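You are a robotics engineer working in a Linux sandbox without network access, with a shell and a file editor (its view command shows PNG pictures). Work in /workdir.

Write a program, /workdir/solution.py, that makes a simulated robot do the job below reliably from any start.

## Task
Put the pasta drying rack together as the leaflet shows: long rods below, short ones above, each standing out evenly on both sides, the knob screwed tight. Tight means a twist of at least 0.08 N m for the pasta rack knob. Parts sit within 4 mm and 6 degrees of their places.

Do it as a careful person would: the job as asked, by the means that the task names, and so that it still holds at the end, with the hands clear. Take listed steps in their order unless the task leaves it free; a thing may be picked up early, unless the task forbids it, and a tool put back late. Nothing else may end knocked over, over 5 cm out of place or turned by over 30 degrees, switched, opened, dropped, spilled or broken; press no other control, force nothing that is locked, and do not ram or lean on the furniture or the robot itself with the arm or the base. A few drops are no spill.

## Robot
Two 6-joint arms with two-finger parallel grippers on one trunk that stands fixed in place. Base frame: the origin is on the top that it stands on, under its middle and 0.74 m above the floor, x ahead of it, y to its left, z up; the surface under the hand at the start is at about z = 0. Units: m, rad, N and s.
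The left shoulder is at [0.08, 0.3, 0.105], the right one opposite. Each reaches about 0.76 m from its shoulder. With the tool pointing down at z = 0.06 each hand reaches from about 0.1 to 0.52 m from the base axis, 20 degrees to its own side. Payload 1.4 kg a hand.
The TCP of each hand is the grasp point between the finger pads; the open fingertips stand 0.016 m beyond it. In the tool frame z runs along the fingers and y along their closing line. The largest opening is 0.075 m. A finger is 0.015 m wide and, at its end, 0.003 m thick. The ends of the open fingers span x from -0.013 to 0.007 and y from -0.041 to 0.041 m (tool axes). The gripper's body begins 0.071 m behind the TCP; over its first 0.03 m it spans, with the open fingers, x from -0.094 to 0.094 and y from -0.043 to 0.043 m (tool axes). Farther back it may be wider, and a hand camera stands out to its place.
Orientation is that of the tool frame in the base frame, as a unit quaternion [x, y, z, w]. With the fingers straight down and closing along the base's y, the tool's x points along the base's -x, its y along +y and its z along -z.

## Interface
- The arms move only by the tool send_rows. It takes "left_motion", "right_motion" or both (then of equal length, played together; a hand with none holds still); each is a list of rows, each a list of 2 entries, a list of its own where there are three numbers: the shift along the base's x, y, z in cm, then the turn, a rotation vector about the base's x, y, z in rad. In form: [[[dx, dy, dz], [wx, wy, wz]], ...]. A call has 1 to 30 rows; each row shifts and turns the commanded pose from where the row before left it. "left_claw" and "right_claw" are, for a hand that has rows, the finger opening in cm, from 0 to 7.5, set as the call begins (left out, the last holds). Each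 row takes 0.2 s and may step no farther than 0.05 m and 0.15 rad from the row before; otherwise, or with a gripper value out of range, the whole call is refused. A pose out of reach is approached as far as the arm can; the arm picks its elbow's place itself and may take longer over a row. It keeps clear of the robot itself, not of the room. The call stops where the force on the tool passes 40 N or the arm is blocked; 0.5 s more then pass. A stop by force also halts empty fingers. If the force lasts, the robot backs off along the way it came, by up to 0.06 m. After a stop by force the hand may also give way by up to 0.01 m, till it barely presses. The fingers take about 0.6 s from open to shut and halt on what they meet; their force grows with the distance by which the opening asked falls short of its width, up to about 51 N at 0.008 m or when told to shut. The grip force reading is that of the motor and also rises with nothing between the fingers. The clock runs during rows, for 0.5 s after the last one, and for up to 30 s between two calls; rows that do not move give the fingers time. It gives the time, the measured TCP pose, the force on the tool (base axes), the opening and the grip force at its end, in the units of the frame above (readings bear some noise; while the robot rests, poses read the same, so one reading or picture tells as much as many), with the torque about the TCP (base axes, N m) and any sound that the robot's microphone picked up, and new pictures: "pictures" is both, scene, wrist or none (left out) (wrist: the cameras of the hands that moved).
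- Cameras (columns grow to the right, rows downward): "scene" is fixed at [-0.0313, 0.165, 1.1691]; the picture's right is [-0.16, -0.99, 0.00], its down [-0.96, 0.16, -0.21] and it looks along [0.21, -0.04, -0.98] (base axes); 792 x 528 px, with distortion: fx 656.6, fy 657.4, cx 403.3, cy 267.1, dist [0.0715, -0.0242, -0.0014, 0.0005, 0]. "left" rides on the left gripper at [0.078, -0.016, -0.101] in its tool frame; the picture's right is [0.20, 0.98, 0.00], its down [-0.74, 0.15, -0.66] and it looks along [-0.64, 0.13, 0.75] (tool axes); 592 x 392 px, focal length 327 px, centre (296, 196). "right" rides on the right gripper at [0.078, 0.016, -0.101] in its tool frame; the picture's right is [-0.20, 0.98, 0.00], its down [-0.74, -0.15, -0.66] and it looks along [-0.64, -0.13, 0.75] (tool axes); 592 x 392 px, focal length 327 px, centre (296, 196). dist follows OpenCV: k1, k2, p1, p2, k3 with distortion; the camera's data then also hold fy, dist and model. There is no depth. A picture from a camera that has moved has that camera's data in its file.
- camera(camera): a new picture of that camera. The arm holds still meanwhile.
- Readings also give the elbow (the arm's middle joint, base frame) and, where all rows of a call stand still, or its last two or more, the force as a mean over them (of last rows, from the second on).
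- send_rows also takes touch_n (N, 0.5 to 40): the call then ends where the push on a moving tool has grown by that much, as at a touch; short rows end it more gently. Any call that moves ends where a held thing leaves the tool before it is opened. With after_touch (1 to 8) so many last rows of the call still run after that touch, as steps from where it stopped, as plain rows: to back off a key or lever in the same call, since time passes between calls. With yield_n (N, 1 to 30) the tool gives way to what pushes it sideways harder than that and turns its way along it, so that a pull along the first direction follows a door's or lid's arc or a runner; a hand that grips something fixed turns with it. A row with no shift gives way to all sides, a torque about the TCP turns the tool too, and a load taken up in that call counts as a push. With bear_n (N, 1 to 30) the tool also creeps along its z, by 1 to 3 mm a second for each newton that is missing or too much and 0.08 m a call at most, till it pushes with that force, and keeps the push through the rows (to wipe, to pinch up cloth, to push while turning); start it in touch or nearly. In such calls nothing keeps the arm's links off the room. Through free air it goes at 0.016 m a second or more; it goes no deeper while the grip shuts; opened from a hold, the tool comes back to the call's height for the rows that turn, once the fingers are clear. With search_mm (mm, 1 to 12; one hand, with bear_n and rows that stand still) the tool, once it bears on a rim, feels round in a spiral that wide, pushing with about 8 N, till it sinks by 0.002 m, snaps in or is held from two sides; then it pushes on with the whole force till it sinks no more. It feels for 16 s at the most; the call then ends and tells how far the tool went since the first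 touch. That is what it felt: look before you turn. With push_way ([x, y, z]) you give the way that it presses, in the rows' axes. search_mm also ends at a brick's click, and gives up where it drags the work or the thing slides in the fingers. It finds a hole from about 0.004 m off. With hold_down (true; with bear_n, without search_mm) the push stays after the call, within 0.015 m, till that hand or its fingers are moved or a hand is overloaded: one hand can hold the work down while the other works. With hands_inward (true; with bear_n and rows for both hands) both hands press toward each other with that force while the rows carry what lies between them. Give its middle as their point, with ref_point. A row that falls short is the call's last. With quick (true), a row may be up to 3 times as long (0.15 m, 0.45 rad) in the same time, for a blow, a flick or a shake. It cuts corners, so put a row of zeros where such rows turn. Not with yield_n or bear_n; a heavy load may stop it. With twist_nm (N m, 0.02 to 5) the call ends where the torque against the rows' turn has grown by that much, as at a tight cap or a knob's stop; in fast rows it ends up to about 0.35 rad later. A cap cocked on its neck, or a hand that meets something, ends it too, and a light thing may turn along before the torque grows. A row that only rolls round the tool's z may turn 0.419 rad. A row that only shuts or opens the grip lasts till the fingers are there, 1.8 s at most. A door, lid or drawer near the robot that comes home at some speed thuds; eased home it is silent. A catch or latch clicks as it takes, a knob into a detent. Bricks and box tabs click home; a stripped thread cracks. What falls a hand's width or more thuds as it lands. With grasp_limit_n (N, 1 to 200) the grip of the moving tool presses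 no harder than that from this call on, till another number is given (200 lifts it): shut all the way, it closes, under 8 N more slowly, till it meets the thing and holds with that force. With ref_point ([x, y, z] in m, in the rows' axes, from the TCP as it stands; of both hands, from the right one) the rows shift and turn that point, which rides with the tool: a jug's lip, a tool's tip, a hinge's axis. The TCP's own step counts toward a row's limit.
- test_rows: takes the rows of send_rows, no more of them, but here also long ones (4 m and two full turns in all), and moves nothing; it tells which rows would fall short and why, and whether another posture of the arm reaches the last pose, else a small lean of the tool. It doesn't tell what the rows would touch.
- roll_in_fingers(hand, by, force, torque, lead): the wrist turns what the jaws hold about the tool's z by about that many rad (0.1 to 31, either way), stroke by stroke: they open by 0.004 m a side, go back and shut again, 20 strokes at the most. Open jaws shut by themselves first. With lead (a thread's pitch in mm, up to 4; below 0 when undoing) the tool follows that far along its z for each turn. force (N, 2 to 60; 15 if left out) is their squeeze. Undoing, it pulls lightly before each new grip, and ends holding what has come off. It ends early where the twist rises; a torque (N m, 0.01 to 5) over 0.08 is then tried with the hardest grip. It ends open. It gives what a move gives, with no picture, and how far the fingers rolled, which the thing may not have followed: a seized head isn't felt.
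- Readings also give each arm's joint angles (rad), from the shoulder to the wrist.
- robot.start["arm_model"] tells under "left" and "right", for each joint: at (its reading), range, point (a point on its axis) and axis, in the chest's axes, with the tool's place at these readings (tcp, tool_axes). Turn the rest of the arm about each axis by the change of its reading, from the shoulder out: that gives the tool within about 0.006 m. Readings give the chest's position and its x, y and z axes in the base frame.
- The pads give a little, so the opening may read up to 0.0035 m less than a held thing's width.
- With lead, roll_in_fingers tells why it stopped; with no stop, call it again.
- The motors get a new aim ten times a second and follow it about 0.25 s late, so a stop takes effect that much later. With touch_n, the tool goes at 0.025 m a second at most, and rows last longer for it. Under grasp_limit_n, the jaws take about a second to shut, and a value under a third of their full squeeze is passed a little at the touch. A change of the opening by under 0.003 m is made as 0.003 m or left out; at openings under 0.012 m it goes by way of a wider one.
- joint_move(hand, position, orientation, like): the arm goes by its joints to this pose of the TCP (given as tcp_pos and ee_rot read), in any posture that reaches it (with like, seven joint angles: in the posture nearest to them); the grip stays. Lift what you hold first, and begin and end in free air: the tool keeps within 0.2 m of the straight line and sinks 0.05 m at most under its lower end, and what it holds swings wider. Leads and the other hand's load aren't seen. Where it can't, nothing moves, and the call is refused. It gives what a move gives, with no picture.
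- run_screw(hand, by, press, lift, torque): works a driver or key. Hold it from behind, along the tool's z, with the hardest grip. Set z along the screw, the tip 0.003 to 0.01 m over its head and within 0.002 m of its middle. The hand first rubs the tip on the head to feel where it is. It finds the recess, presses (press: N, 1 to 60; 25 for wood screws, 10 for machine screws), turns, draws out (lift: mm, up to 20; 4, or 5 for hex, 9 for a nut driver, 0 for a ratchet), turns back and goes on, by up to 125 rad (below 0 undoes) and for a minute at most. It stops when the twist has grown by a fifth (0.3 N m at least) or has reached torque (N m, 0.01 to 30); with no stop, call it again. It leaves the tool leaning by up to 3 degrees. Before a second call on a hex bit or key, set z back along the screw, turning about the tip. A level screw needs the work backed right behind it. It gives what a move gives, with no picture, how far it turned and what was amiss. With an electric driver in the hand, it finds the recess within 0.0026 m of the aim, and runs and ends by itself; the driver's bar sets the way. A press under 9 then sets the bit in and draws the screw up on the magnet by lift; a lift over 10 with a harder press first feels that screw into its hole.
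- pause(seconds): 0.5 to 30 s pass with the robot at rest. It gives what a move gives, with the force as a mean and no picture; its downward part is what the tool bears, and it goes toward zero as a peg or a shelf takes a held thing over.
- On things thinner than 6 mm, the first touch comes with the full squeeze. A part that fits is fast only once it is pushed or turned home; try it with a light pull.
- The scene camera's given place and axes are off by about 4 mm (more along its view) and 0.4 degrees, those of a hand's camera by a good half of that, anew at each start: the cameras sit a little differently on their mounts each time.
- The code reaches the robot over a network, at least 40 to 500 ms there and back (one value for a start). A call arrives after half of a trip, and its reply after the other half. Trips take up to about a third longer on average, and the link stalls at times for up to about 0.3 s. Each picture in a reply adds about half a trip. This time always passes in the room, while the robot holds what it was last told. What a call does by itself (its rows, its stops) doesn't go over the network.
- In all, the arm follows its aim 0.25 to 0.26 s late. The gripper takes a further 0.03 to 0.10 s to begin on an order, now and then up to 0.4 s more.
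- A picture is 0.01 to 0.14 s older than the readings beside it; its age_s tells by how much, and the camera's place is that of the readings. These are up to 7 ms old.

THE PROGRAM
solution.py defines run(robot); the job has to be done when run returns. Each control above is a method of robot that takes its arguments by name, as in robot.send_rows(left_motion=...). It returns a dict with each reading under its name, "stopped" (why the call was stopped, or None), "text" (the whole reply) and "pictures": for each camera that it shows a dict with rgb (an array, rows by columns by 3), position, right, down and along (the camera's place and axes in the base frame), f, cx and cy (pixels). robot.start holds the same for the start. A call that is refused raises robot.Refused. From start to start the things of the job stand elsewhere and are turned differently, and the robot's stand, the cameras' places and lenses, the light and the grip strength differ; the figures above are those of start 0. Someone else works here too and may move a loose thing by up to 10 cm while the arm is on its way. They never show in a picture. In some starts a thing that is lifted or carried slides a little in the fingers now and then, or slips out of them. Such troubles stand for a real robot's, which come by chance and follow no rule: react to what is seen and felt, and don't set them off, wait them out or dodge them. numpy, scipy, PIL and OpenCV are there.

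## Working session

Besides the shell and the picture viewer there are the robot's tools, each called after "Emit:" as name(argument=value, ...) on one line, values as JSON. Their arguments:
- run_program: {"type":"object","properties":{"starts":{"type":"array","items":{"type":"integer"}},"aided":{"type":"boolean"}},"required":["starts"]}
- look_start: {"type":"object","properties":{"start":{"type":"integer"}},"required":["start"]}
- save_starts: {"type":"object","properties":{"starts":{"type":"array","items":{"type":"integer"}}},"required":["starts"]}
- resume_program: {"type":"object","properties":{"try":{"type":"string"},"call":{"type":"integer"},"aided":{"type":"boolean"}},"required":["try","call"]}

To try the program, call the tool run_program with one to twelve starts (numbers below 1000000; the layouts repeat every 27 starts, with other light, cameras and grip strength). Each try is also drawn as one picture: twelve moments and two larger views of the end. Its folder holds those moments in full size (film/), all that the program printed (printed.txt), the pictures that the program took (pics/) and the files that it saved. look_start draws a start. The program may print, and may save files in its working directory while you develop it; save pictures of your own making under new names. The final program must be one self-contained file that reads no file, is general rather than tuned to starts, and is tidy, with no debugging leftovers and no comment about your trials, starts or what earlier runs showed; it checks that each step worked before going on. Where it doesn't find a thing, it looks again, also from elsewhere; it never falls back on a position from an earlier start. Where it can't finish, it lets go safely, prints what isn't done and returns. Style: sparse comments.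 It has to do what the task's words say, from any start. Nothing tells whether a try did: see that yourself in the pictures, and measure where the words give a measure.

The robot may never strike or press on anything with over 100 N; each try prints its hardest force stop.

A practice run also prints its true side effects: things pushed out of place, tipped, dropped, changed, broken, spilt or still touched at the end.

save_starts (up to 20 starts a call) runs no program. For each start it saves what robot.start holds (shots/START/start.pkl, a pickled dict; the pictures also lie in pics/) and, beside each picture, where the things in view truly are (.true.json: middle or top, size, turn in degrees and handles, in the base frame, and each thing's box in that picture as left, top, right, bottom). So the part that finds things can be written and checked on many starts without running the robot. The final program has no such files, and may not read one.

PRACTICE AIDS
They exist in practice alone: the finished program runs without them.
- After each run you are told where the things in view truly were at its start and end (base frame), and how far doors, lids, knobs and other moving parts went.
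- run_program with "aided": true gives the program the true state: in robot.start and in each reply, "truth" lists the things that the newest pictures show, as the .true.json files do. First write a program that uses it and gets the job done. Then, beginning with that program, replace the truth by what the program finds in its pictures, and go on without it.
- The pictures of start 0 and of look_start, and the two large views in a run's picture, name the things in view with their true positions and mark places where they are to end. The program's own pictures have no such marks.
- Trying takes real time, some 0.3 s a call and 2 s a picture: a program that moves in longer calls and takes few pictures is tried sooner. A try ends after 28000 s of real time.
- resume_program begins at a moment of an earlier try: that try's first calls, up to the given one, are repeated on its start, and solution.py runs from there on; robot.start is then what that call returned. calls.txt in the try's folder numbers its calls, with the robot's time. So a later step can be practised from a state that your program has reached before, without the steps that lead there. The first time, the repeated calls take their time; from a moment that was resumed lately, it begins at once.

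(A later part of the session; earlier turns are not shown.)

```bash
cd /workdir && cat dev/src/c*.py dev/src/d*.py
```

```text
# ---------------------------------------------------------------- belief

def spread(move, rotate):
    """Covariance of a pose from standard deviations in mm and degrees."""
    return np.diag(np.r_[np.ones(3) * move * MM, np.ones(3) * rotate * DEG] ** 2)


def nudge(x):
    return frame(spin(x[..., 3:]), x[..., :3])


def twists(T):
    """World twists for small shifts and turns of T in its own axes."""
    R = T[:3, :3]
    return np.block([[R, np.cross(T[:3, 3], R.T).T], [np.zeros((3, 3)), R]])


def level_doubt(T, shape, move, rotate):
    """A spread in the world's axes about the shape's middle, expressed in the axes of its pose T."""
    B = twists(inverse(T) @ shift(carry(T, shape.middle)))
    return B @ spread(np.array(move), np.array(rotate)) @ B.T


class Belief:
    def __init__(self):
        self.x, self.P, self.things = np.zeros(0), np.zeros((0, 0)), []

    @property
    def state(self):
        return self.x.copy(), self.P.copy(), [(thing.parent, thing.local) for thing in self.things]

    @state.setter
    def state(self, state):
        self.x, self.P = state[0].copy(), state[1].copy()
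        for thing, place in zip(self.things, state[2]):
            thing.parent, thing.local = place

    def add(self, covariance, mean=0.0):
        n = len(self.x)
        self.x, self.P = np.r_[self.x, np.ones(len(covariance)) * mean], block_diag(self.P, covariance)
        return slice(n, len(self.x))

    def mix(self, slot, A, covariance):
        self.x[slot] = A @ self.x[slot]
        self.P[slot] = A @ self.P[slot]
        self.P[:, slot] = self.P[:, slot] @ A.T
        self.P[slot, slot] += covariance


class Thing:
    """A pose that rides on a parent: an arm, another thing or (None) the table."""

    def __init__(self, belief, name, shape=None):
        self.belief, self.name, self.shape = belief, name, shape
        self.slot = belief.add(spread(0, 0))
        self.parent = self.local = None
        belief.things.append(self)

    @property
    def known(self):
        return self.local is not None

    @property
    def pose(self):
        T = self.local @ nudge(self.belief.x[self.slot])
        return self.parent.pose @ T if self.parent else T

    def jacobian(self):
        J = self.parent.jacobian() if self.parent else np.zeros((6, len(self.belief.x)))
        J[:, self.slot] = twists(self.pose)
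        return J

    def put(self, T, doubt, parent=None):
        """Sets the world pose, with a doubt in the thing's own axes."""
        self.parent, self.local = parent, inverse(parent.pose) @ T if parent else T
        self.belief.mix(self.slot, np.zeros((6, 6)), doubt)

    def attach(self, parent, doubt):
        """Lets the thing ride on another parent from where it is."""
        T, P = self.pose, self.belief.P
        A = np.linalg.solve(twists(T), self.jacobian() - (parent.jacobian() if parent else 0))
        self.parent, self.local, self.belief.x[self.slot] = parent, inverse(parent.pose) @ T if parent else T, 0
        P[self.slot] = A @ P
        P[:, self.slot] = P @ A.T
        P[self.slot, self.slot] += doubt

    def loosen(self, doubt):
        self.belief.P[self.slot, self.slot] += doubt

    def displace(self, change):
        """Changes the pose in the thing's own axes."""
        self.local = self.local @ nudge(self.belief.x[self.slot]) @ change
        self.belief.x[self.slot] = 0
        self.belief.mix(self.slot, twists(inverse(change)), spread(0, 0))

    def ground(self):
        """Takes it that the thing rests on the table, if it nearly seems to."""
        T, middle, belief = self.pose, self.shape.middle, self.belief
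        resting = max((R @ S for R in self.shape.restings for S in self.shape.symmetries), key=lambda R: R[2, :3] @ T[2, :3])
        off = np.r_[(carry(resting, middle) - carry(T, middle))[2], swing(T[:3, :3] @ resting[2, :3], EZ)[:2]]
        J = np.linalg.solve(twists(shift(carry(T, middle))), self.jacobian())[2:5]
        trust = np.linalg.inv(J @ belief.P @ J.T + spread(0.7, 0.3)[2:5, 2:5])
        if off @ trust @ off < 25:
            gain = belief.P @ J.T @ trust
            belief.x, belief.P = belief.x + gain @ off, belief.P - gain @ J @ belief.P

    def seen_from(self, other):
        return inverse(other.pose) @ self.pose

    def doubt_from(self, other, point=np.zeros(3)):
        """Standard deviations, along its own axes, of a point of the thing relative to another thing."""
        J = np.linalg.solve(twists(self.pose @ shift(point)), self.jacobian() - other.jacobian())[:3]
        return np.sqrt(np.diag(J @ self.belief.P @ J.T))


class Linkage:
    """An arm's true posture: its reading plus, for each joint, an offset, sag, backlash and what is left as play.

    The arm's base is a little off too, in such a way that the offsets do not shift the hand where it starts.
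    """

    ERROR_MEAN = np.array([[0, -0.15, 0.3, 0, 0, 0], [0, 0.06, 0, 0.28, 0, 0.1], [0, 0.1, 0, 0.07, 0.15, 0.45],
                           [-0.11, 0, 0, 0, 0, 0]]) * DEG
    ERROR_DOUBT = np.array([[0.4, 0.6, 0.5, 3, 1.6, 2.2], [0, 0.03, 0.03, 0.12, 0.15, 0.2], [0, 0.08, 0, 0.06, 0.06, 0.12],
                            [0.05, 0.02, 0.02, 0.03, 0.04, 0.05]]) * DEG
    PLAY = np.array([0.07, 0.05, 0.04, 0.08, 0.09, 0.18]) * DEG

    def __init__(self, belief, name, q):
        self.belief, self.name, self.side = belief, name, SIDES[name]
        self.read, self.trail, self.opening = q, np.zeros(6), OPEN
        self.terms = self.error_terms(q, self.trail)
        self.pivot = chain(self.side, q)[6][:3, 3]
        mix = np.eye(30)
        mix[24:27, :6] = -(twists(shift(-self.pivot)) @ screws(self.side, q))[:3]
        doubt = block_diag(np.diag(self.ERROR_DOUBT.ravel() ** 2), spread(1.6, [0.4, 0.55, 0.1]))
        mean = np.r_[self.ERROR_MEAN.ravel(), -1.8 * MM, 0, 0, -0.2 * DEG * self.side, -0.95 * DEG, 0]
        first = belief.add(mix @ doubt @ mix.T, mix @ mean).start
        self.errors, self.footing = slice(first, first + 24), slice(first + 24, first + 30)
        self.play = belief.add(np.diag(self.PLAY ** 2))
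        self.camera = Thing(belief, name)
        self.camera.put(self.pose @ camera_mount(self.side), spread(2.3, 0.25), self)

    def error_terms(self, q, trail):
        torque = weight_torques(self.side, q)
        return np.array([np.ones(6), torque, np.tanh(torque / 0.05), trail])

    def take_reading(self, q):
        keep = np.exp(-abs(q - self.read) / 0.02)
        self.belief.mix(self.play, np.diag(keep), np.diag((1 - keep ** 2) * self.PLAY ** 2))
        self.read, self.trail = q, np.clip(self.trail + (q - self.read) / 0.003, -1, 1)
        self.terms = self.error_terms(q, self.trail)

    def error(self, terms):
        return np.sum(terms * self.belief.x[self.errors].reshape(-1, 6), 0)

    @property
    def base(self):
        return about(self.pivot, nudge(self.belief.x[self.footing]))

    @property
    def joints(self):
        return self.read + self.error(self.terms) + self.belief.x[self.play]

    @property
    def pose(self):
        return self.links(self.joints)[6]

    def links(self, q):
        return self.base @ chain(self.side, q)

    def posture(self, T):
        return joints_for(self.side, inverse(self.base) @ T)

    def reading_for(self, q):
        """What the joints will read when they truly stand at q."""
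        near = np.exp(-abs(q - self.joints) / 0.05)
        terms = self.error_terms(q - self.error(self.terms), self.trail * near)
        return q - self.error(terms) - self.belief.x[self.play] * near

    def jacobian(self):
        J = np.zeros((6, len(self.belief.x)))
        J[:, self.play] = twists(self.base) @ screws(self.side, self.joints)
        J[:, self.errors] = np.hstack([J[:, self.play] * t for t in self.terms])
        J[:, self.footing] = twists(self.base @ shift(self.pivot))
        return J


# ---------------------------------------------------------------- vision

def likeness(rgb, colour):
    r, g, b = np.moveaxis(np.log(rgb + 6), -1, 0)
    if colour == 'wood':
        return ramp(r - b, 0.25, 0.45) * ramp(g - b - 0.8 * (r - g), -0.03, 0.1) * ramp(r - g, 0.02, 0.12)
    if colour == 'rod':
        return ramp(r - g, 0.1, 0.22) * ramp(g - b - 1.1 * (r - g), 0.06, -0.04) * ramp(r - g, 0.9, 0.7)
    if colour == 'red':
        return ramp(r - g - 0.7 * (g - b), 0.35, 0.55)
    if colour == 'warm':
        return ramp(r - b, 0, 0.18) * ramp(r - g, 0, 0.07) * ramp(r, 3.4, 3.9)
    return ramp(g, 4.0, 4.6) * ramp(b - r, 0.22, 0.1)


def sample(image, uv, how=cv2.INTER_LINEAR):
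    flat = uv.reshape(-1, 2).astype(np.float32)
    grid = np.pad(flat, ((0, -len(flat) % 1024 + 1024), (0, 0))).reshape(-1, 1024, 2)
    values = cv2.remap(image, grid, None, how)
    return values.reshape(-1, *image.shape[2:])[:len(flat)].reshape(*uv.shape[:-1], *image.shape[2:])


def camera_pose(picture):
    axes = np.array([picture['right'], picture['down'], picture['along']]).T
    return frame(Rotation.from_matrix(axes).as_matrix(), picture['position'])


def pixels(camera, points, f, centre):
    ahead = carry(inverse(camera), points)
    return ahead[..., :2] / np.maximum(ahead[..., 2:], 1e-3) * f + centre, ahead[..., 2]


def paint(image, outlines, values=itertools.repeat(0)):
    for uv, value in zip(outlines, values):
        cv2.fillConvexPoly(image, cv2.convexHull(uv.clip(-9000, 9000).round().astype(np.int32)), float(value))
    return image


def shrink(image, width):
    return cv2.erode(image, np.ones((width, width), np.uint8), borderValue=0)


class View:
    """A picture, white-balanced, and for each pixel how far it sees before the robot is in the way."""

    FAR = 9

    def __init__(self, picture, camera, arms):
        self.camera, self.f = camera, float(picture['f'])
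        self.centre = np.array([picture['cx'], picture['cy']]) - 0.5
        self.pose = camera.pose
        rgb = np.asarray(picture['rgb'], np.float32)
        self.size, valid = rgb.shape[:2], np.ones(rgb.shape[:2], np.float32)
        if picture.get('dist') is not None:
            lens = np.array([[self.f, 0, self.centre[0]], [0, self.f, self.centre[1]], [0, 0, 1]])
            given = lens + np.diag([0, picture.get('fy', self.f) - self.f, 0])
            rgb, valid = (cv2.undistort(a, given, np.array(picture['dist'], float), None, lens) for a in (rgb, valid))
        sight = np.float32(self.FAR * (valid > 0.99))
        balls = np.vstack([MAST] + [arm.balls()[WRIST_END if arm is camera.parent else FINGER_END:] for arm in arms])
        for uv, depth, radius in sorted(zip(*self.project(balls[:, :3]), balls[:, 3]), key=lambda disc: -disc[1]):
            if depth > 0.03 and abs(uv).max() < 2000:
                cv2.circle(sight, tuple(int(c) for c in uv), int(self.f * radius / depth), depth, -1)
        if camera.parent:
            cast = np.median(rgb[self.hand(camera.parent, 0) < self.FAR] + 3, 0)
        else:
            uv = self.project(np.mgrid[0.05:0.6:0.02, -0.5:0.5:0.02, 0:1].reshape(3, -1).T)[0]
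            cast = np.median(sample(rgb, uv)[sample(sight, uv) > 0.9 * self.FAR], 0) / [0.78, 1, 1.17]
        self.rgb = (rgb * np.clip(cast[1] / cast, 0.7, 1.4)).astype(np.float32)
        r, g, b = cv2.split(cv2.GaussianBlur(self.rgb, (0, 0), 1.5) + 10)
        dark = (b < 1.15 * r) & (g < (min(1.7 * cast[1] + 25, 120) if camera.parent else 120))
        for arm in arms:
            hand = np.where(dark, self.hand(arm, 0.003 if arm is camera.parent else 0.007), self.hand(arm, 0))
            sight = np.where(r < 1.2 * b, np.minimum(sight, hand), sight)
        self.sight = shrink(sight, 7)
        self.free = np.float32(self.sight == self.FAR)
        self.likeness, self.maps, self.open = {}, {}, self.free

    def project(self, points):
        return pixels(self.pose, points, self.f, self.centre)

    def shows(self, points, things):
        """Whether the points are in the picture, with neither the robot nor the things before them."""
        uv, depth = self.project(points)
        shown = (depth > 0.03) & (sample(self.sight, uv, cv2.INTER_NEAREST) > depth)
        for thing in things:
            back = inverse(thing.pose)
            for drum in thing.shape.drums:
                shown &= ~hits_drum(carry(back, self.pose[:3, 3]), carry(back, points), drum, 1.5 * MM)
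        return shown

    def hand(self, arm, margin):
        """The depth of the hand for each pixel. A finger that turns its pad to the camera lies behind what it holds."""
        halo, T = margin * np.vstack([np.eye(3), -np.eye(3)]), arm.pose
        aside, pieces = (inverse(T) @ self.pose)[1, 3], []
        for side, solid in itertools.zip_longest((1, -1), gripper_solids(arm.opening)):
            uv, depth = self.project(carry(T, np.vstack(solid[:, None] + halo)))
            if depth.min() > 0.01:
                pieces.append((uv, self.project(T[:3, 3])[1] + 0.025 if side and side * aside < arm.opening / 2 else depth.min()))
        pieces.sort(key=lambda piece: -piece[1])
        return paint(np.full(self.size, self.FAR, np.float32), [uv for uv, _ in pieces], [depth for _, depth in pieces])

    def blank(self, things):
        """Leaves the things' pixels out of the colour maps."""
        solids = [self.project(carry(thing.pose, solid)) for thing in things for solid in thing.shape.solids]
        rest = paint(np.ones(self.size, np.float32), [uv for uv, depth in solids if depth.min() > 0.01])
        self.maps, self.open = {}, self.free * shrink(rest, 5)

    def map(self, colour):
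        """For each pixel, how like the colour it is and whether it counts."""
        if colour not in self.likeness:
            self.likeness[colour] = cv2.GaussianBlur(likeness(cv2.GaussianBlur(self.rgb, (0, 0), 0.8), colour), (0, 0), 0.8)
        if colour not in self.maps:
            self.maps[colour] = np.dstack([self.likeness[colour] * self.open, self.open]).astype(np.float32)
        return self.maps[colour]


def rate(views, shape, poses):
    """How well the shape's colour shows at each of the poses (about 0 to 1)."""
    points = carry(poses, shape.probes[:, :3])
    total = 0
    for view in views:
        uv, depth = view.project(points)
        total = total + sample(view.map(shape.colour), uv) * ((depth > 0.03) * view.f / 500 / (abs(depth) + 0.2))[..., None]
    return (total[..., 0] + 0.003) / (total[..., 1] + 0.01) @ shape.probes[:, 3]


def contour(view, thing, others):
    """Visible points on the thing's edges: place in its own frame, pixel, outward direction and kind."""
    T = thing.pose
    M = inverse(view.pose) @ T
    eye = inverse(M)[:3, 3]
    curves, outlines = [(*edge, -1) for edge in thing.shape.marks(eye)], []
    body = thing.shape.solids[0]
    facing = spin(swing(EZ, unit(unit(body[[body[:, 2].argmin(), body[:, 2].argmax()]] - eye).sum(0)) + 1e-6))

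    def flatten(points):
        rays = (points - eye) @ facing
        return (1000 * rays[:, :2] / np.maximum(rays[:, 2:], 1e-3)).astype(np.float32)

    for i, solid in enumerate(thing.shape.solids):
        corners = solid[cv2.convexHull(flatten(solid), returnPoints=False)[:, 0]]
        curves.append((*loop(corners, OUTLINE), i))
        outlines.append(flatten(corners))
    rows = []
    for a, b, kind, solid in curves:
        length = np.r_[0, np.cumsum(norm(b - a, axis=1))]
        n = int(np.clip(length[-1] * view.f / norm((a + b).mean(0) / 2 - eye) / (4, 3, 9)[kind], 6, 160))
        at = np.interp((np.arange(n) + 0.5) / n * length[-1], length, np.arange(len(length)))
        k = at.astype(int)
        places = a[k] + (b - a)[k] * (at - k)[:, None]
        N = np.cross(places - eye, (b - a)[k])
        if kind != CREASE:
            N *= np.sign(np.sum(N * (places - a.mean(0)), 1))[:, None] * (1 if kind == OUTLINE else -1)
        rows.append(np.c_[places, unit((N @ M[:3, :3].T)[:, :2]), np.full(n, kind), np.full(n, solid)])
    rows = np.vstack(rows)
    world = carry(T, rows[:, :3])
    shown = view.shows(world, [other for other in others if other is not thing])
    for i, outline in enumerate(outlines):
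        foreign = np.flatnonzero(shown & (rows[:, 5] == OUTLINE) & (rows[:, 6] != i))
        shown[foreign] = [cv2.pointPolygonTest(outline, p.tolist(), True) < -3 for p in flatten(rows[foreign, :3])]
    return rows[shown, :3], view.project(world[shown])[0], rows[shown, 3:5], rows[shown, 5].astype(int)


def find_edges(view, colour, points, normal, kind, reach):
    """The best edge across each contour point: its distance in pixels and whether there is one."""
    uv, depth = view.project(points)
    t = np.arange(-reach - 3.5, reach + 3.6, 0.5)
    across = uv[:, None] + normal[:, None] * t[:, None]
    tangent = normal[:, None, ::-1] * [1, -1] * np.where(kind == CREASE, 2.0, 0.6)[:, None, None]
    profile = sum(sample(view.rgb, across + tangent * s) for s in (-2, -1, 0, 1, 2)) / 5

    def at(step):
        return profile[:, 6 + step:len(t) - 6 + step]

    inside, outside = at(-5), at(5)
    change = (at(1) + at(2) - at(-1) - at(-2)) / 2
    strength = norm(change, axis=2)
    own, beyond = (np.maximum(likeness(c, colour), 0.4 * likeness(c, 'warm')) for c in (inside, outside))
    darker = ramp(outside[..., 0] / (inside[..., 0] + 1), 0.9, 0.7) * (change[..., 0] < 0)
    merit = own * np.choose(kind[:, None], [1 - 0.75 * beyond, darker, beyond * (abs(t[6:-6]) < 2.6)])
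    merit *= np.sqrt(strength) * np.exp(-0.7 * (t[6:-6] / reach) ** 2)
    merit *= sample(view.sight, across[:, 6:-6], cv2.INTER_NEAREST) > depth[:, None]
    left, middle, right = strength[:, :-2], strength[:, 1:-1], strength[:, 2:]
    merit = merit[:, 1:-1] * (middle >= left) * (middle > right) * (middle > np.where(kind == CREASE, 5, 7)[:, None])
    best = np.arange(len(uv)), merit.argmax(1)
    fine = 0.25 * (left[best] - right[best]) / np.minimum(left[best] - 2 * middle[best] + right[best], -1e-6)
    return t[7:-7][best[1]] + np.clip(fine, -0.3, 0.3), merit[best] > 0.3


class Match:
    """The edges that a view shows near a thing's contour."""

    def __init__(self, view, thing, others, reach):
        self.view, self.thing = view, thing
        self.points, uv, self.normal, self.kind = contour(view, thing, others)
        world = carry(thing.pose, self.points)
        self.offset, self.found = find_edges(view, thing.shape.colour, world, self.normal, self.kind, reach)
        self.found &= (self.kind != CREASE) | (reach <= 3)
        self.edge = uv + self.normal * self.offset[:, None]
        # Outlines and holes may look a little too wide, and the whole thing a little too large.
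        spokes = uv - uv.sum(0) / max(len(uv), 1)
        larger = np.sum(spokes * self.normal, 1) / norm(spokes, axis=1).max(initial=1)
        size = np.hypot(0.3, 0.2 * MM * view.f / norm(world - view.pose[:3, 3], axis=1))
        self.slack = 0.7 + 1.5 * size
        self.flaws = np.c_[self.kind == OUTLINE, self.kind == HOLE_RIM, larger] * size[:, None]

    def misfit(self):
        """Pixels from each edge to the contour, and their slopes over the belief."""
        world = carry(self.thing.pose, self.points)
        uv, depth = self.view.project(world)
        slope = np.c_[self.normal * self.view.f, -np.sum(self.normal * (uv - self.view.centre), 1)] / depth[:, None]
        slope = slope @ self.view.pose[:3, :3].T
        J = np.c_[slope, np.cross(world, slope)] @ (self.thing.jacobian() - self.view.camera.jacobian())
        return np.sum(self.normal * (uv - self.edge), 1), J

    def share(self, *kinds):
        """The share of the contour that lies on edges."""
        chosen = np.isin(self.kind, kinds or (OUTLINE, HOLE_RIM))
        return np.sum(chosen & self.found & (abs(self.offset) < self.slack)) / max(chosen.sum(), 14)

    def ends(self):
        """The same for what tells the place along the thing's axis."""
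        if not isinstance(self.thing.shape, Rod):
            return self.share()
        inside = self.thing.shape.half - abs(self.points[:, 2])
        weights = (inside < 0.015) + 2 * (inside < 0.003)
        return np.sum(weights * self.found * (abs(self.offset) < self.slack)) / max(weights.sum(), 12)


def polish(views, shape, T, doubt, rounds=5, count=300):
    """A random search for the nudge of T, within the doubt, that rates best; gives it and its score."""
    dice = np.random.default_rng(0)
    mean, scatter, stiffness = np.zeros(6), doubt * 1.5, np.linalg.pinv(doubt)
    for _ in range(rounds):
        steps = np.vstack([mean, dice.multivariate_normal(mean, scatter, count, check_valid='ignore')])
        scores = rate(views, shape, T @ nudge(steps))
        best = np.argsort(0.004 * np.sum(steps @ stiffness * steps, 1) - scores)[:count // 15]
        mean, scatter = steps[best[0]], np.cov(steps[best].T) + 0.03 * scatter
    return mean, scores[best[0]]


def line_up(view, thing):
    """Moves the belief's mean so that the thing roughly covers its colour in the view."""
    belief, T = thing.belief, thing.pose
    J = np.linalg.solve(twists(T), thing.jacobian() - view.camera.jacobian())
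    doubt = J @ belief.P @ J.T
    if np.sqrt(np.trace(doubt[:3, :3]) + 0.01 * np.trace(doubt[3:5, 3:5])) > 0.015 * gap(T, view.pose)[0]:
        step = polish([view], thing.shape, T, doubt)[0]
        belief.x += belief.P @ J.T @ np.linalg.solve(doubt + spread(0.3, 0.1), step)
        view.pose = view.camera.pose


def fit(view, things, others, rough):
    """An iterated Kalman update that lays the things' contours on the view's edges; gives matches and surprise."""
    belief = view.camera.belief
    prior, n = belief.x.copy(), len(belief.x)
    P = block_diag(belief.P, np.eye(3 * len(things)))
    view.pose = view.camera.pose
    for thing in things * rough:
        line_up(view, thing)
    for span in (12, 8, 5, 3, 2):
        matches = [Match(view, thing, others, span) for thing in things]
        for scale in (0.8, 0.4, 0.25):
            H, pull = np.zeros_like(P), np.zeros(len(P))
            for i, match in enumerate(matches):
                r, J = match.misfit()
                w = match.found / (1 + (r / (scale * span + 0.2)) ** 2) ** 2 * np.where(match.kind == HOLE_RIM, 0.6, 1)
                w /= (0.2 * span) ** 2 * (1 + w.sum() / 60)
                wide = np.c_[J, np.kron(np.eye(len(things))[i], match.flaws)]
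                H += wide.T * w @ wide
                pull += wide.T * w @ (J @ (belief.x - prior) - r)
            posterior = np.linalg.solve(np.eye(len(P)) + P @ H, P)
            step = posterior @ pull
            belief.x = prior + step[:n]
            view.pose = view.camera.pose
    belief.P = (posterior + posterior.T)[:n, :n] / 2
    for match in matches:
        match.offset = -match.misfit()[0]
    return matches, step @ (pull - H @ step)


def scan_axis(view, rod, others):
    """How far a rod has to slide along its axis to match the stripe that it makes in the view."""
    step, reach = 0.0005, 180
    n = round(rod.shape.half / step)
    axis = carry(rod.pose, on_axis(*np.arange(-n - reach, n + reach + 1) * step))
    lines = axis + unit(np.cross(axis - view.pose[:3, 3], rod.pose[:3, 2])) * np.array([-8.5, -3, 0, 3, 8.5])[:, None, None] * MM
    shown = view.shows(lines, [other for other in others if other is not rod]).all(0)
    tone = np.log(cv2.blur(sample(view.rgb, view.project(lines)[0]), (5, 1)) + 12) @ (np.eye(3) - 0.2)
    core = tone[1:4].mean(0)
    own = ramp(core[:, 0] - core[:, 1], 0.05, 0.15)
    stripe = own * ramp(np.minimum(norm(tone[0] - tone[1], axis=1), norm(tone[4] - tone[3], axis=1)), 0.03, 0.12)
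    cut = ramp(norm(np.roll(core, 5, 0) - np.roll(core, -5, 0), axis=1), 0.05, 0.3) * np.roll(shown, 5) * np.roll(shown, -5)
    total = np.cumsum((stripe - 0.4) * shown - cut) * step / 0.008
    first = np.arange(8, 2 * reach - 7)
    last = first + 2 * n
    scores = total[last - 5] - total[first + 5] + cut[first] * own[first + 5] + cut[last] * own[last - 5]
    return (first[np.argmax(scores - 0.5 * abs(first / reach - 1))] - reach) * step


def scan_table(views, shape, places):
    """The best-rated pose of a shape that rests at one of the places, and its score."""
    resting = shape.restings[0]
    centre = carry(resting, shape.probes[shape.probes[:, 3] > 0, :3]).mean(0)
    seen = sum(sample(view.map(shape.colour), view.project(places + centre)[0]) for view in views)
    places = places[seen[:, 0] > 0.3 * seen[:, 1] + 0.05]
    if not len(places):
        return None, 0
    places = np.random.default_rng(0).permutation(places)[:900]
    scores = np.array([rate(views, shape, shift(places) @ turn(Z, yaw) @ resting) for yaw in shape.yaws])
    found = []
    for j in np.argsort(-scores.max(0))[:4]:
        T = shift(places[j]) @ turn(Z, shape.yaws[scores[:, j].argmax()]) @ resting
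        step, score = polish(views, shape, T, level_doubt(T, shape, [9, 9, 0], [0, 0, 3 * (len(shape.yaws) > 1)]))
        found.append((T @ nudge(step), score))
    return max(found, key=lambda find: find[1])
```

```bash
cd /workdir && cat dev/src/e*.py dev/src/f*.py
```

```text
# ---------------------------------------------------------------- moving one arm

class Arm(Linkage):
    """Postures and poses given to an arm are true ones; it works out the readings and leads them past friction."""

    FRICTION = np.array([5.7, 5.5, 9, 11, 10, 7.4]) * 1e-3
    LOAD_FRICTION = np.array([0, 1.1, 0, 0, 0, 0]) * 1e-3
    DROOP = np.array([0, 0.4, 0.3, 0, 0, 0]) * 1e-3
    STIFFNESS = np.array([80, 80, 80, 20, 20, 20])

    def __init__(self, cell, name):
        super().__init__(cell.belief, name, read_joints(name, cell.robot.start))
        self.cell, self.held, self.busy, self.claim = cell, None, False, NO_BALLS
        self.note(cell.robot.start)
        self.aim, self.aim_doubt = chain(self.side, self.read)[6], 1

    def note(self, reply):
        self.take_reading(read_joints(self.name, reply))
        self.opening = reply[self.name + '_gripper_width']

    def load(self):
        """Balls round what the hand holds, in the tool's axes."""
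        return place_balls(self.held.seen_from(self), self.held.shape.balls) if self.held else NO_BALLS

    def balls(self, q=None, opening=None, load=NO_BALLS):
        links = self.links(self.joints if q is None else q)
        return np.concatenate([arm_balls(links, self.opening if opening is None else opening), place_balls(links[6], load)], -2)

    def room(self, T):
        return joint_room(self.posture(T) - self.error(self.terms)) / 0.2 - 0.15

    def holding(self, T):
        """The pose of the hand that puts what it holds at T."""
        return T @ inverse(self.held.seen_from(self))

    def doubt_hold(self, move, pivot):
        """Allows for the held thing having slid along the pads (mm) and pivoted between them (degrees)."""
        B = twists(inverse(self.held.seen_from(self)))
        self.held.loosen(B @ spread(move * np.array([1, 0.4, 1]), pivot * np.array([0.3, 1, 0.3])) @ B.T)

    def lost_hold(self):
        return self.held is not None and self.opening < self.held.shape.width - 0.007

    def send(self, aims, opening=None):
        rows = []
        for aim in aims:
            row = np.array([(aim - self.aim)[:3, 3] * 100, spin_of(aim @ inverse(self.aim))])
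            pieces = int(max(norm(row[0]) / 4.9, norm(row[1]) / 0.148)) + 1
            rows += [(row / pieces).tolist()] * pieces
            self.aim = aim
        claw = {} if opening is None else {self.name + '_claw': opening * 100}
        for i in range(0, len(rows), 30):
            try:
                reply = self.cell.robot.send_rows(**{self.name + '_motion': rows[i:i + 30]}, **claw)
                trouble = reply['stopped'] or 'out of reach' * ('out of reach' in reply['text'])
                for arm in self.cell.arms:
                    arm.note(reply)
            except self.cell.robot.Refused as refusal:
                trouble = f'refused, {refusal}'
            if trouble:
                self.aim, self.aim_doubt = chain(self.side, self.read)[6], 20
                raise Setback(f'the {self.name} arm stopped: {trouble}')
            if self.lost_hold():
                raise Setback(f'the {self.held.name} has left the fingers')

    def set_jaws(self, opening):
        self.send([self.aim] * 3, opening)

    def aim_for(self, q, way, press=0):
        """The aim that brings the joints to q when they come the given way (+1, -1, or 0 to rest), pressing down (N)."""
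        torque, T = weight_torques(self.side, q), chain(self.side, q)[6]
        point = carry(T @ self.held.local, self.held.shape.middle) if self.held else T[:3, 3]
        lift = (self.held.shape.weight if self.held else 0) - press
        lead = ((self.FRICTION + self.LOAD_FRICTION * abs(torque)) * way - self.DROOP * torque
                + np.r_[EZ, np.cross(point, EZ)] @ screws(self.side, q) * lift / self.STIFFNESS)
        return chain(self.side, np.clip(self.reading_for(q) + lead, JOINT_LOW + 0.005, JOINT_HIGH - 0.005))[6]

    def learn(self, T, drift=0.1):
        """Takes a part of what a free move missed pose T by as an error in the record of the robot's aim."""
        self.aim_doubt = gain = (self.aim_doubt + drift) / (self.aim_doubt + drift + 1)
        off = inverse(T) @ self.pose
        self.aim = self.aim @ nudge(gain * np.r_[off[:3, 3].clip(-0.008, 0.008), spin_of(off).clip(-0.03, 0.03)])

    def drive(self, path, pace=1.0, opening=None, press=0):
        """Follows a dense path of postures, easing in and out."""
        path = np.vstack([self.joints, path])
        tools = chain(self.side, path)[6]
        far, wide = gap(tools[:-1], tools[1:])
        time = np.r_[0, np.cumsum(np.max([far / 0.04, wide / 0.13, abs(np.diff(path, axis=0)).max(1) / 0.15], 0) / pace + 1e-9)]
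        steps = np.cumsum(np.r_[0.3, 0.7, np.ones(int(time[-1])), 0.7, 0.3, 0.1])
        stops = np.array([np.interp(steps / steps[-1] * time[-1], time, joint) for joint in path.T]).T
        aims, way = [], np.zeros(6)
        for i, (before, q) in enumerate(zip(np.vstack([path[0], stops]), stops)):
            way = np.clip(way + (q - before) / 0.002, -1, 1)
            aims.append(self.aim_for(q, way, min(press, 6 * (i + 1))))
        self.send(aims + [aims[-1]] * (3 if press > 6 else 1) + [self.aim_for(path[-1], 0)], opening)

    def follow(self, poses, pace=0.5, **options):
        path = self.posture(poses)
        if joint_room(path).min() < -0.08:
            raise Setback(f'the {self.name} arm cannot go that way')
        self.drive(path, pace, **options)

    def glide(self, T, pace=0.5, **options):
        self.follow(line(self.pose, T), pace, **options)

    def settle(self, T, within, onward, point=np.zeros(3), tries=6):
        """Comes at pose T again and again, each joint from the same side, until a point of the hand is on its line."""
        goal = self.posture(T)
        run_up = goal - self.posture(shift(-0.005 * onward) @ T)
        way = np.where(run_up < -0.001, -1, 1)
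        run_up = way * np.clip(abs(run_up), 0.008, 0.04)
        for _ in range(tries):
            off = carry(self.pose, point) - carry(T, point)
            if norm(off - 0.7 * (off @ onward) * onward) < within and gap(self.pose, T)[1] < 0.015:
                break
            if gap(self.pose, T)[0] > 0.004 or gap(self.pose, T)[1] > 0.03:
                self.glide(T, 0.3)
            else:
                self.send([self.aim_for(goal - run_up, -way)] * 2
                          + [self.aim_for(goal - run_up * s, way) for s in (0.8, 0.4, 0.1, 0, 0)] + [self.aim_for(goal, 0.5 * way)])
            self.learn(T, 0.6)


# ---------------------------------------------------------------- both arms among the things on the table

PARKS = np.array([[swung, *fold, 0, 0] for fold in ((-0.6, 1.65, 1.25), (-0.45, 1.25, 1.3), (-0.15, 0.65, 1.3))
                  for swung in (0, 0.5, 1, 1.5)])
MARGIN = 0.02
Guess = namedtuple('Guess', 'merit matches worst surprise jolted slides state')


class Cell:
    """Finds ways and viewpoints for the arms and keeps the belief in step with the pictures."""

    def __init__(self, robot):
        self.robot, self.belief, self.dice = robot, Belief(), np.random.default_rng(0)
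        self.arms = [Arm(self, name) for name in ('left', 'right')]
        self.scene_camera = Thing(self.belief, 'scene')
        self.scene_camera.put(camera_pose(robot.start['pictures']['scene']), spread([4, 4, 8], 0.4))
        picture = robot.start['pictures']['left']
        self.lens, self.picture_size = (picture['f'], np.array([picture['cx'], picture['cy']])), np.shape(picture['rgb'])[:2]
        self.things, self.rack, self.at_hand = [], [], None
        self.bounds = np.array([[-0.25, -0.45, 0.06], [0.44, 0.43, 1]])

    def add(self, name, shape):
        self.things.append(Thing(self.belief, name, shape))
        return self.things[-1]

    def other(self, arm):
        return self.arms[arm is self.arms[0]]

    def obstacles(self, *without, rack_move=np.eye(4)):
        without = [*without, *(arm.held for arm in self.arms)]
        return {thing: rack_move @ thing.pose if thing in self.rack else thing.pose
                for thing in self.things if thing.known and thing not in without}

    def clearance(self, arm, q, obstacles, opening=None, load=None, touch=None, strangers=NO_BALLS):
        """The least gap of each posture. Given things that the load may touch, it and the fingers may come near to all."""
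        balls = arm.balls(q, opening, arm.load() if load is None else load)
        moving = np.delete(balls, [ARM_END - 2, ARM_END - 1], -2)
        centres, radii = moving[..., :3], moving[..., 3]
        index = np.arange(radii.shape[-1])
        carried = index >= ARM_END - 2
        close, outer = ((index < FINGER_END) | carried) & (touch is not None), (index < HAND_END) | carried
        gaps = centres[..., 2] - radii + close * (0.004 + carried)
        for thing, T in obstacles.items():
            apart = thing.shape.distance(carry(inverse(T), centres)) - radii
            gaps = np.minimum(gaps, apart + carried * (thing in (touch or ())))
        gaps *= np.where(close, 4, 1)
        room = np.minimum(centres - self.bounds[0], self.bounds[1] - centres).min(-1) - radii + MARGIN
        own = ball_gaps(moving[..., outer, :], balls[..., WRIST_END + 1:ARM_END, :]).min(-1)
        return np.minimum(np.min([gaps, room, ball_gaps(moving, np.vstack([BODY, strangers])) - 0.01], (0, -1)), own)

    def ease(self, arm, T, obstacles, load=None, **how):
        """Near 1 where the hand can take pose T with room to spare; below 0 where it cannot."""
        ease = arm.room(T)
        able = ease > 0
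        if able.any():
            load = load[able] if np.ndim(load) > 2 else load
            ease[able] = np.minimum(ease[able], self.clearance(arm, arm.posture(T[able]), obstacles, load=load, **how) / 0.03 - 0.1)
        return np.tanh(ease)

    def route(self, arm, goal):
        """Postures that lead to the goal, from trees grown at both ends; None if there is no way."""
        start, other = arm.joints, self.other(arm)
        load = arm.load() + np.outer(norm(arm.load()[:, :3], axis=1), [0, 0, 0, 0.04])
        how = dict(obstacles=self.obstacles(), load=load, strangers=other.balls(load=other.load()) + [0, 0, 0, 0.012])
        ends, widening = np.array([start, goal]), 0.06
        tight = self.clearance(arm, ends, **how) - 0.002
        if tight[1] < -0.008:
            return None

        def between(a, b):
            return np.linspace(a, b, int(norm(b - a) / 0.035) + 2)

        def free(postures):
            need = np.minimum(MARGIN, (tight + widening * norm(postures[:, None] - ends, axis=2)).min(1))
            return (self.clearance(arm, postures, **how) > need) & (joint_room(postures) > min(0, *joint_room(ends) - 0.01))

        def grow(branch, target):
            """The branch led on toward the target, and some way along what stops it."""
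            ahead = between(branch[-1], target)
            branch = np.vstack([branch, ahead[1:np.cumprod(free(ahead)).sum()]])
            for _ in range(min(int(norm(target - branch[-1]) / 0.035), 12)):
                steps = unit(unit(target - branch[-1]) + self.dice.normal(size=(50, 6)) * np.linspace(0.1, 1.5, 50)[:, None])
                branch = np.vstack([branch, (branch[-1] + 0.035 * steps)[free(branch[-1] + 0.035 * steps)][:1]])
            return branch

        if free(between(start, goal)).all():
            return between(start, goal)
        trees = [ends[:1]], [ends[1:]]
        for i in range(300):
            mine, theirs, widening = trees[i % 2], trees[1 - i % 2], 0.98 * widening
            blend = self.dice.dirichlet([1, 1, 1]) @ [start, goal, np.r_[ends[i % 2, 0], -0.4, 1.2, 1, ends[i % 2, 4:]]]
            target = np.clip(blend + self.dice.normal(0, min(0.1 + i / 60, 0.8), 6), JOINT_LOW + 0.15, JOINT_HIGH - 0.15)
            target[2] = np.clip(target[2], 0.6, 2.7)
            mine.append(grow(min(mine, key=lambda branch: norm(branch[-1] - target)), target))
            near = min(theirs, key=lambda branch: norm(branch[-1] - mine[-1][-1]))
            bridge = between(mine[-1][-1], near[-1])
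            if free(bridge).all():
                path = np.vstack([mine[-1], bridge, near[::-1]])[::1 - 2 * (i % 2)]
                for _ in range(30):
                    j, k = np.sort(self.dice.integers(-5, len(path) + 5, 2)).clip(0, len(path) - 1)
                    if free(between(path[j], path[k])).all():
                        path = np.vstack([path[:j], between(path[j], path[k]), path[k:]])
                return path
        return None

    def travel(self, arm, goal, opening=None):
        """Drives the arm to the goal, slowly where it is tight, if there is a way; tells whether there was."""
        path = self.route(arm, goal)
        if path is not None:
            arm.drive(path, 0.35 + 0.65 * ramp(self.clearance(arm, path, self.obstacles()), 0.01, 0.035), opening)
            arm.learn(arm.links(goal)[6])
        return path is not None

    def move(self, arm, goal, opening=None):
        other, balls = self.other(arm), arm.balls(goal, load=arm.load())
        self.make_room(other, balls)
        if not self.travel(arm, goal, opening):
            if not other.busy:
                self.park(other, balls)
            if other.busy or not self.travel(arm, goal, opening):
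                raise Setback(f'no free way for the {arm.name} arm')

    def make_room(self, arm, balls):
        if not arm.busy and ball_gaps(arm.balls()[:ARM_END - 3], balls).min() < 0.025:
            self.park(arm, balls)

    def park(self, arm, balls=NO_BALLS):
        other = self.other(arm)
        postures = PARKS * [arm.side, 1, 1, 1, 1, 1]
        gaps = self.clearance(arm, postures, self.obstacles(), strangers=np.vstack([other.balls(load=other.load()), other.claim, balls]))
        if not any(self.travel(arm, goal) for goal in postures[np.argsort(-np.minimum(gaps, 0.045), kind='stable')[:4]]):
            raise Setback(f'the {arm.name} arm cannot get out of the way')

    def reserve(self, arm, poses):
        """Keeps the other arm away from where this one is going to work."""
        arm.claim = np.vstack(arm.balls(arm.posture(np.array(poses)), OPEN, arm.load()))
        self.make_room(self.other(arm), arm.claim)

    def picture(self, arm=None):
        """A view from an arm's camera or from the scene camera."""
        camera = arm.camera if arm else self.scene_camera
        picture = self.robot.camera(camera=camera.name)['pictures'][camera.name]
        if arm:
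            arm.take_reading(joints_for(arm.side, camera_pose(picture) @ inverse(camera_mount(arm.side))))
        return View(picture, camera, self.arms)

    def in_sight(self, arm, cameras, points):
        """For each camera pose, the share of the points that it would show."""
        hand = [pixels(camera_mount(arm.side), solid, *self.lens)[0] for solid in gripper_solids(OPEN)]
        free = shrink(paint(np.ones(self.picture_size, np.float32), hand), 25)
        shown = sample(free, pixels(cameras, points, *self.lens)[0]) > 0.9
        eyes = cameras[:, None, :3, 3]
        for thing in self.things:
            for drum in thing.shape.drums * thing.known:
                back = inverse(thing.pose)
                own = thing.shape.distance(carry(back, points)) < 0.005
                shown &= own | ~hits_drum(carry(back, eyes), carry(back, points), drum, 0.003)
        for ball in self.other(arm).balls():
            t = np.sum((ball[:3] - eyes) * (points - eyes), -1) / np.sum((points - eyes) ** 2, -1)
            shown &= norm(eyes + (points - eyes) * t.clip(0, 1)[..., None] - ball[:3], axis=-1) > ball[3]
        return shown.mean(1)

    def viewpoint(self, arm, points, distance, dislike):
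        """A posture from which the arm's camera shows the points, and its cost."""
        n, middle, other = 16000, points.mean(0), self.other(arm)
        f, centre = self.lens
        rays = unit(np.c_[(self.dice.uniform((190, 45), (400, 190), (n, 2)) - centre) / f, np.ones(n)])
        R = Rotation.from_quat(self.dice.normal(size=(n, 4))).as_matrix()
        cameras = frame(R, middle - (R @ rays[..., None])[..., 0] * self.dice.uniform(*distance, (n, 1)))
        tools = cameras @ inverse(arm.camera.seen_from(arm))
        strangers = np.vstack([other.balls(load=other.load()), other.claim])
        ease = self.ease(arm, tools, self.obstacles(), opening=OPEN, strangers=strangers)
        cameras, tools, ease = cameras[ease > 0.45], tools[ease > 0.45], ease[ease > 0.45]
        if not len(tools):
            return None, np.inf
        q, sight = arm.posture(tools), cameras[:, :3, 3] - middle
        strain = 0.5 * (1 - ease) + 0.2 * norm(q - arm.joints, axis=1) + ramp(abs(q[:, 0]), 1.1, 1.7) + ramp(tools[:, 2, 2], 0.1, 0.6)
        cost = 4 * (1 - self.in_sight(arm, cameras, points)) + 3 * norm(sight, axis=1) + strain + dislike(unit(sight), q)
        return q[cost.argmin()], cost.min()

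    def look_at(self, points, distance, dislike, arm=None):
        """Takes the given arm, or the better of the free ones, to where it sees the points."""
        arms, blocked = [arm] if arm else [free for free in self.arms if not free.busy], None
        for extra in (0, 0.05, 0.1, 0.2):
            offers = [(*self.viewpoint(a, points, np.add(distance, extra), dislike), a) for a in arms]
            q, _, arm = min(offers, key=lambda offer: offer[1] + 3 * (offer[2] is blocked))
            try:
                if q is not None:
                    self.move(arm, q, opening=OPEN)
                    return self.picture(arm)
            except Setback:
                blocked = arm
        raise Setback('no place to look from')

    def look_round(self, points, axis, slant, sights, distance=(0.13, 0.38)):
        """Looks at a slant to the axis, from a side that the list of sights does not hold yet, and adds it."""
        def dislike(sight, _):
            alike = [(unit(np.cross(sight, axis)) @ unit(np.cross(old, axis))) ** 2 + 0.3 * sight @ old for old in sights]
            return 2.5 * abs(sight @ axis - slant) + 2.5 * sum(alike) / max(len(sights), 1)

        view = self.look_at(points, distance, dislike)
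        sights.append(unit(view.pose[:3, 3] - points.mean(0)))
        return view

    def jolt(self, thing):
        """Allows for the thing having slid in the fingers, or having been pushed a little."""
        if thing.parent in self.arms:
            thing.parent.doubt_hold(5, 10)
        else:
            thing = self.rack[0] if thing in self.rack else thing
            thing.loosen(level_doubt(thing.pose, thing.shape, [8, 8, 0], [0, 0, 5]))

    def track(self, view, *things):
        """Fits the things to the view; gives the matches of those that it really shows."""
        before, known = self.belief.state, [thing for thing in self.things if thing.known]
        view.pose = view.camera.pose
        things = [thing for thing in things if np.sum(contour(view, thing, known)[3] == OUTLINE) > 8]
        rods = [thing for thing in things if isinstance(thing.shape, Rod)]

        def attempt(rough=False, jolted=None, slides=()):
            self.belief.state = before
            if jolted:
                self.jolt(jolted)
            for rod, by in slides:
                rod.displace(slide(Z, by))
                rod.loosen(spread([0, 0, 2 + min(abs(by) / MM / 2, 10)], 0))
            matches, surprise = fit(view, things, known, rough)
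            merit = sum(match.share() + 0.4 * (match.thing in rods) * match.ends() for match in matches)
            merit -= surprise / 200 + 0.15 * bool(jolted) + sum(0.05 if rod is self.at_hand else 0.3 for rod, _ in slides)
            return Guess(merit, dict(zip(things, matches)), min(matches, key=lambda match: match.share(OUTLINE)),
                         surprise, jolted, slides, self.belief.state)

        def adopt(*guesses):
            guess = max(guesses, key=lambda guess: guess.merit)
            self.belief.state = guess.state
            view.pose = view.camera.pose
            return guess

        while things:
            best = adopt(attempt(True), attempt())
            if best.worst.share() < 0.7 or best.surprise > 30:
                best = adopt(best, attempt(True, best.worst.thing))
            for rod in rods:
                if rod in things and best.matches[rod].ends() < (0.8 if rod is self.at_hand else 0.5):
                    by = scan_axis(view, rod, known) + (self.belief.x - before[0])[rod.slot][2]
                    if rod is self.at_hand or abs(by) > 0.006:
                        moved = attempt(False, best.jolted, [*best.slides, (rod, by)])
                        best = adopt(best, moved) if moved.matches[rod].ends() > 0.65 else adopt(best)
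            if best.worst.share(OUTLINE) > 0.5 and best.surprise < 60:
                return best.matches
            things.remove(best.worst.thing)
        self.belief.state = before
        view.pose = view.camera.pose
        return {}
```

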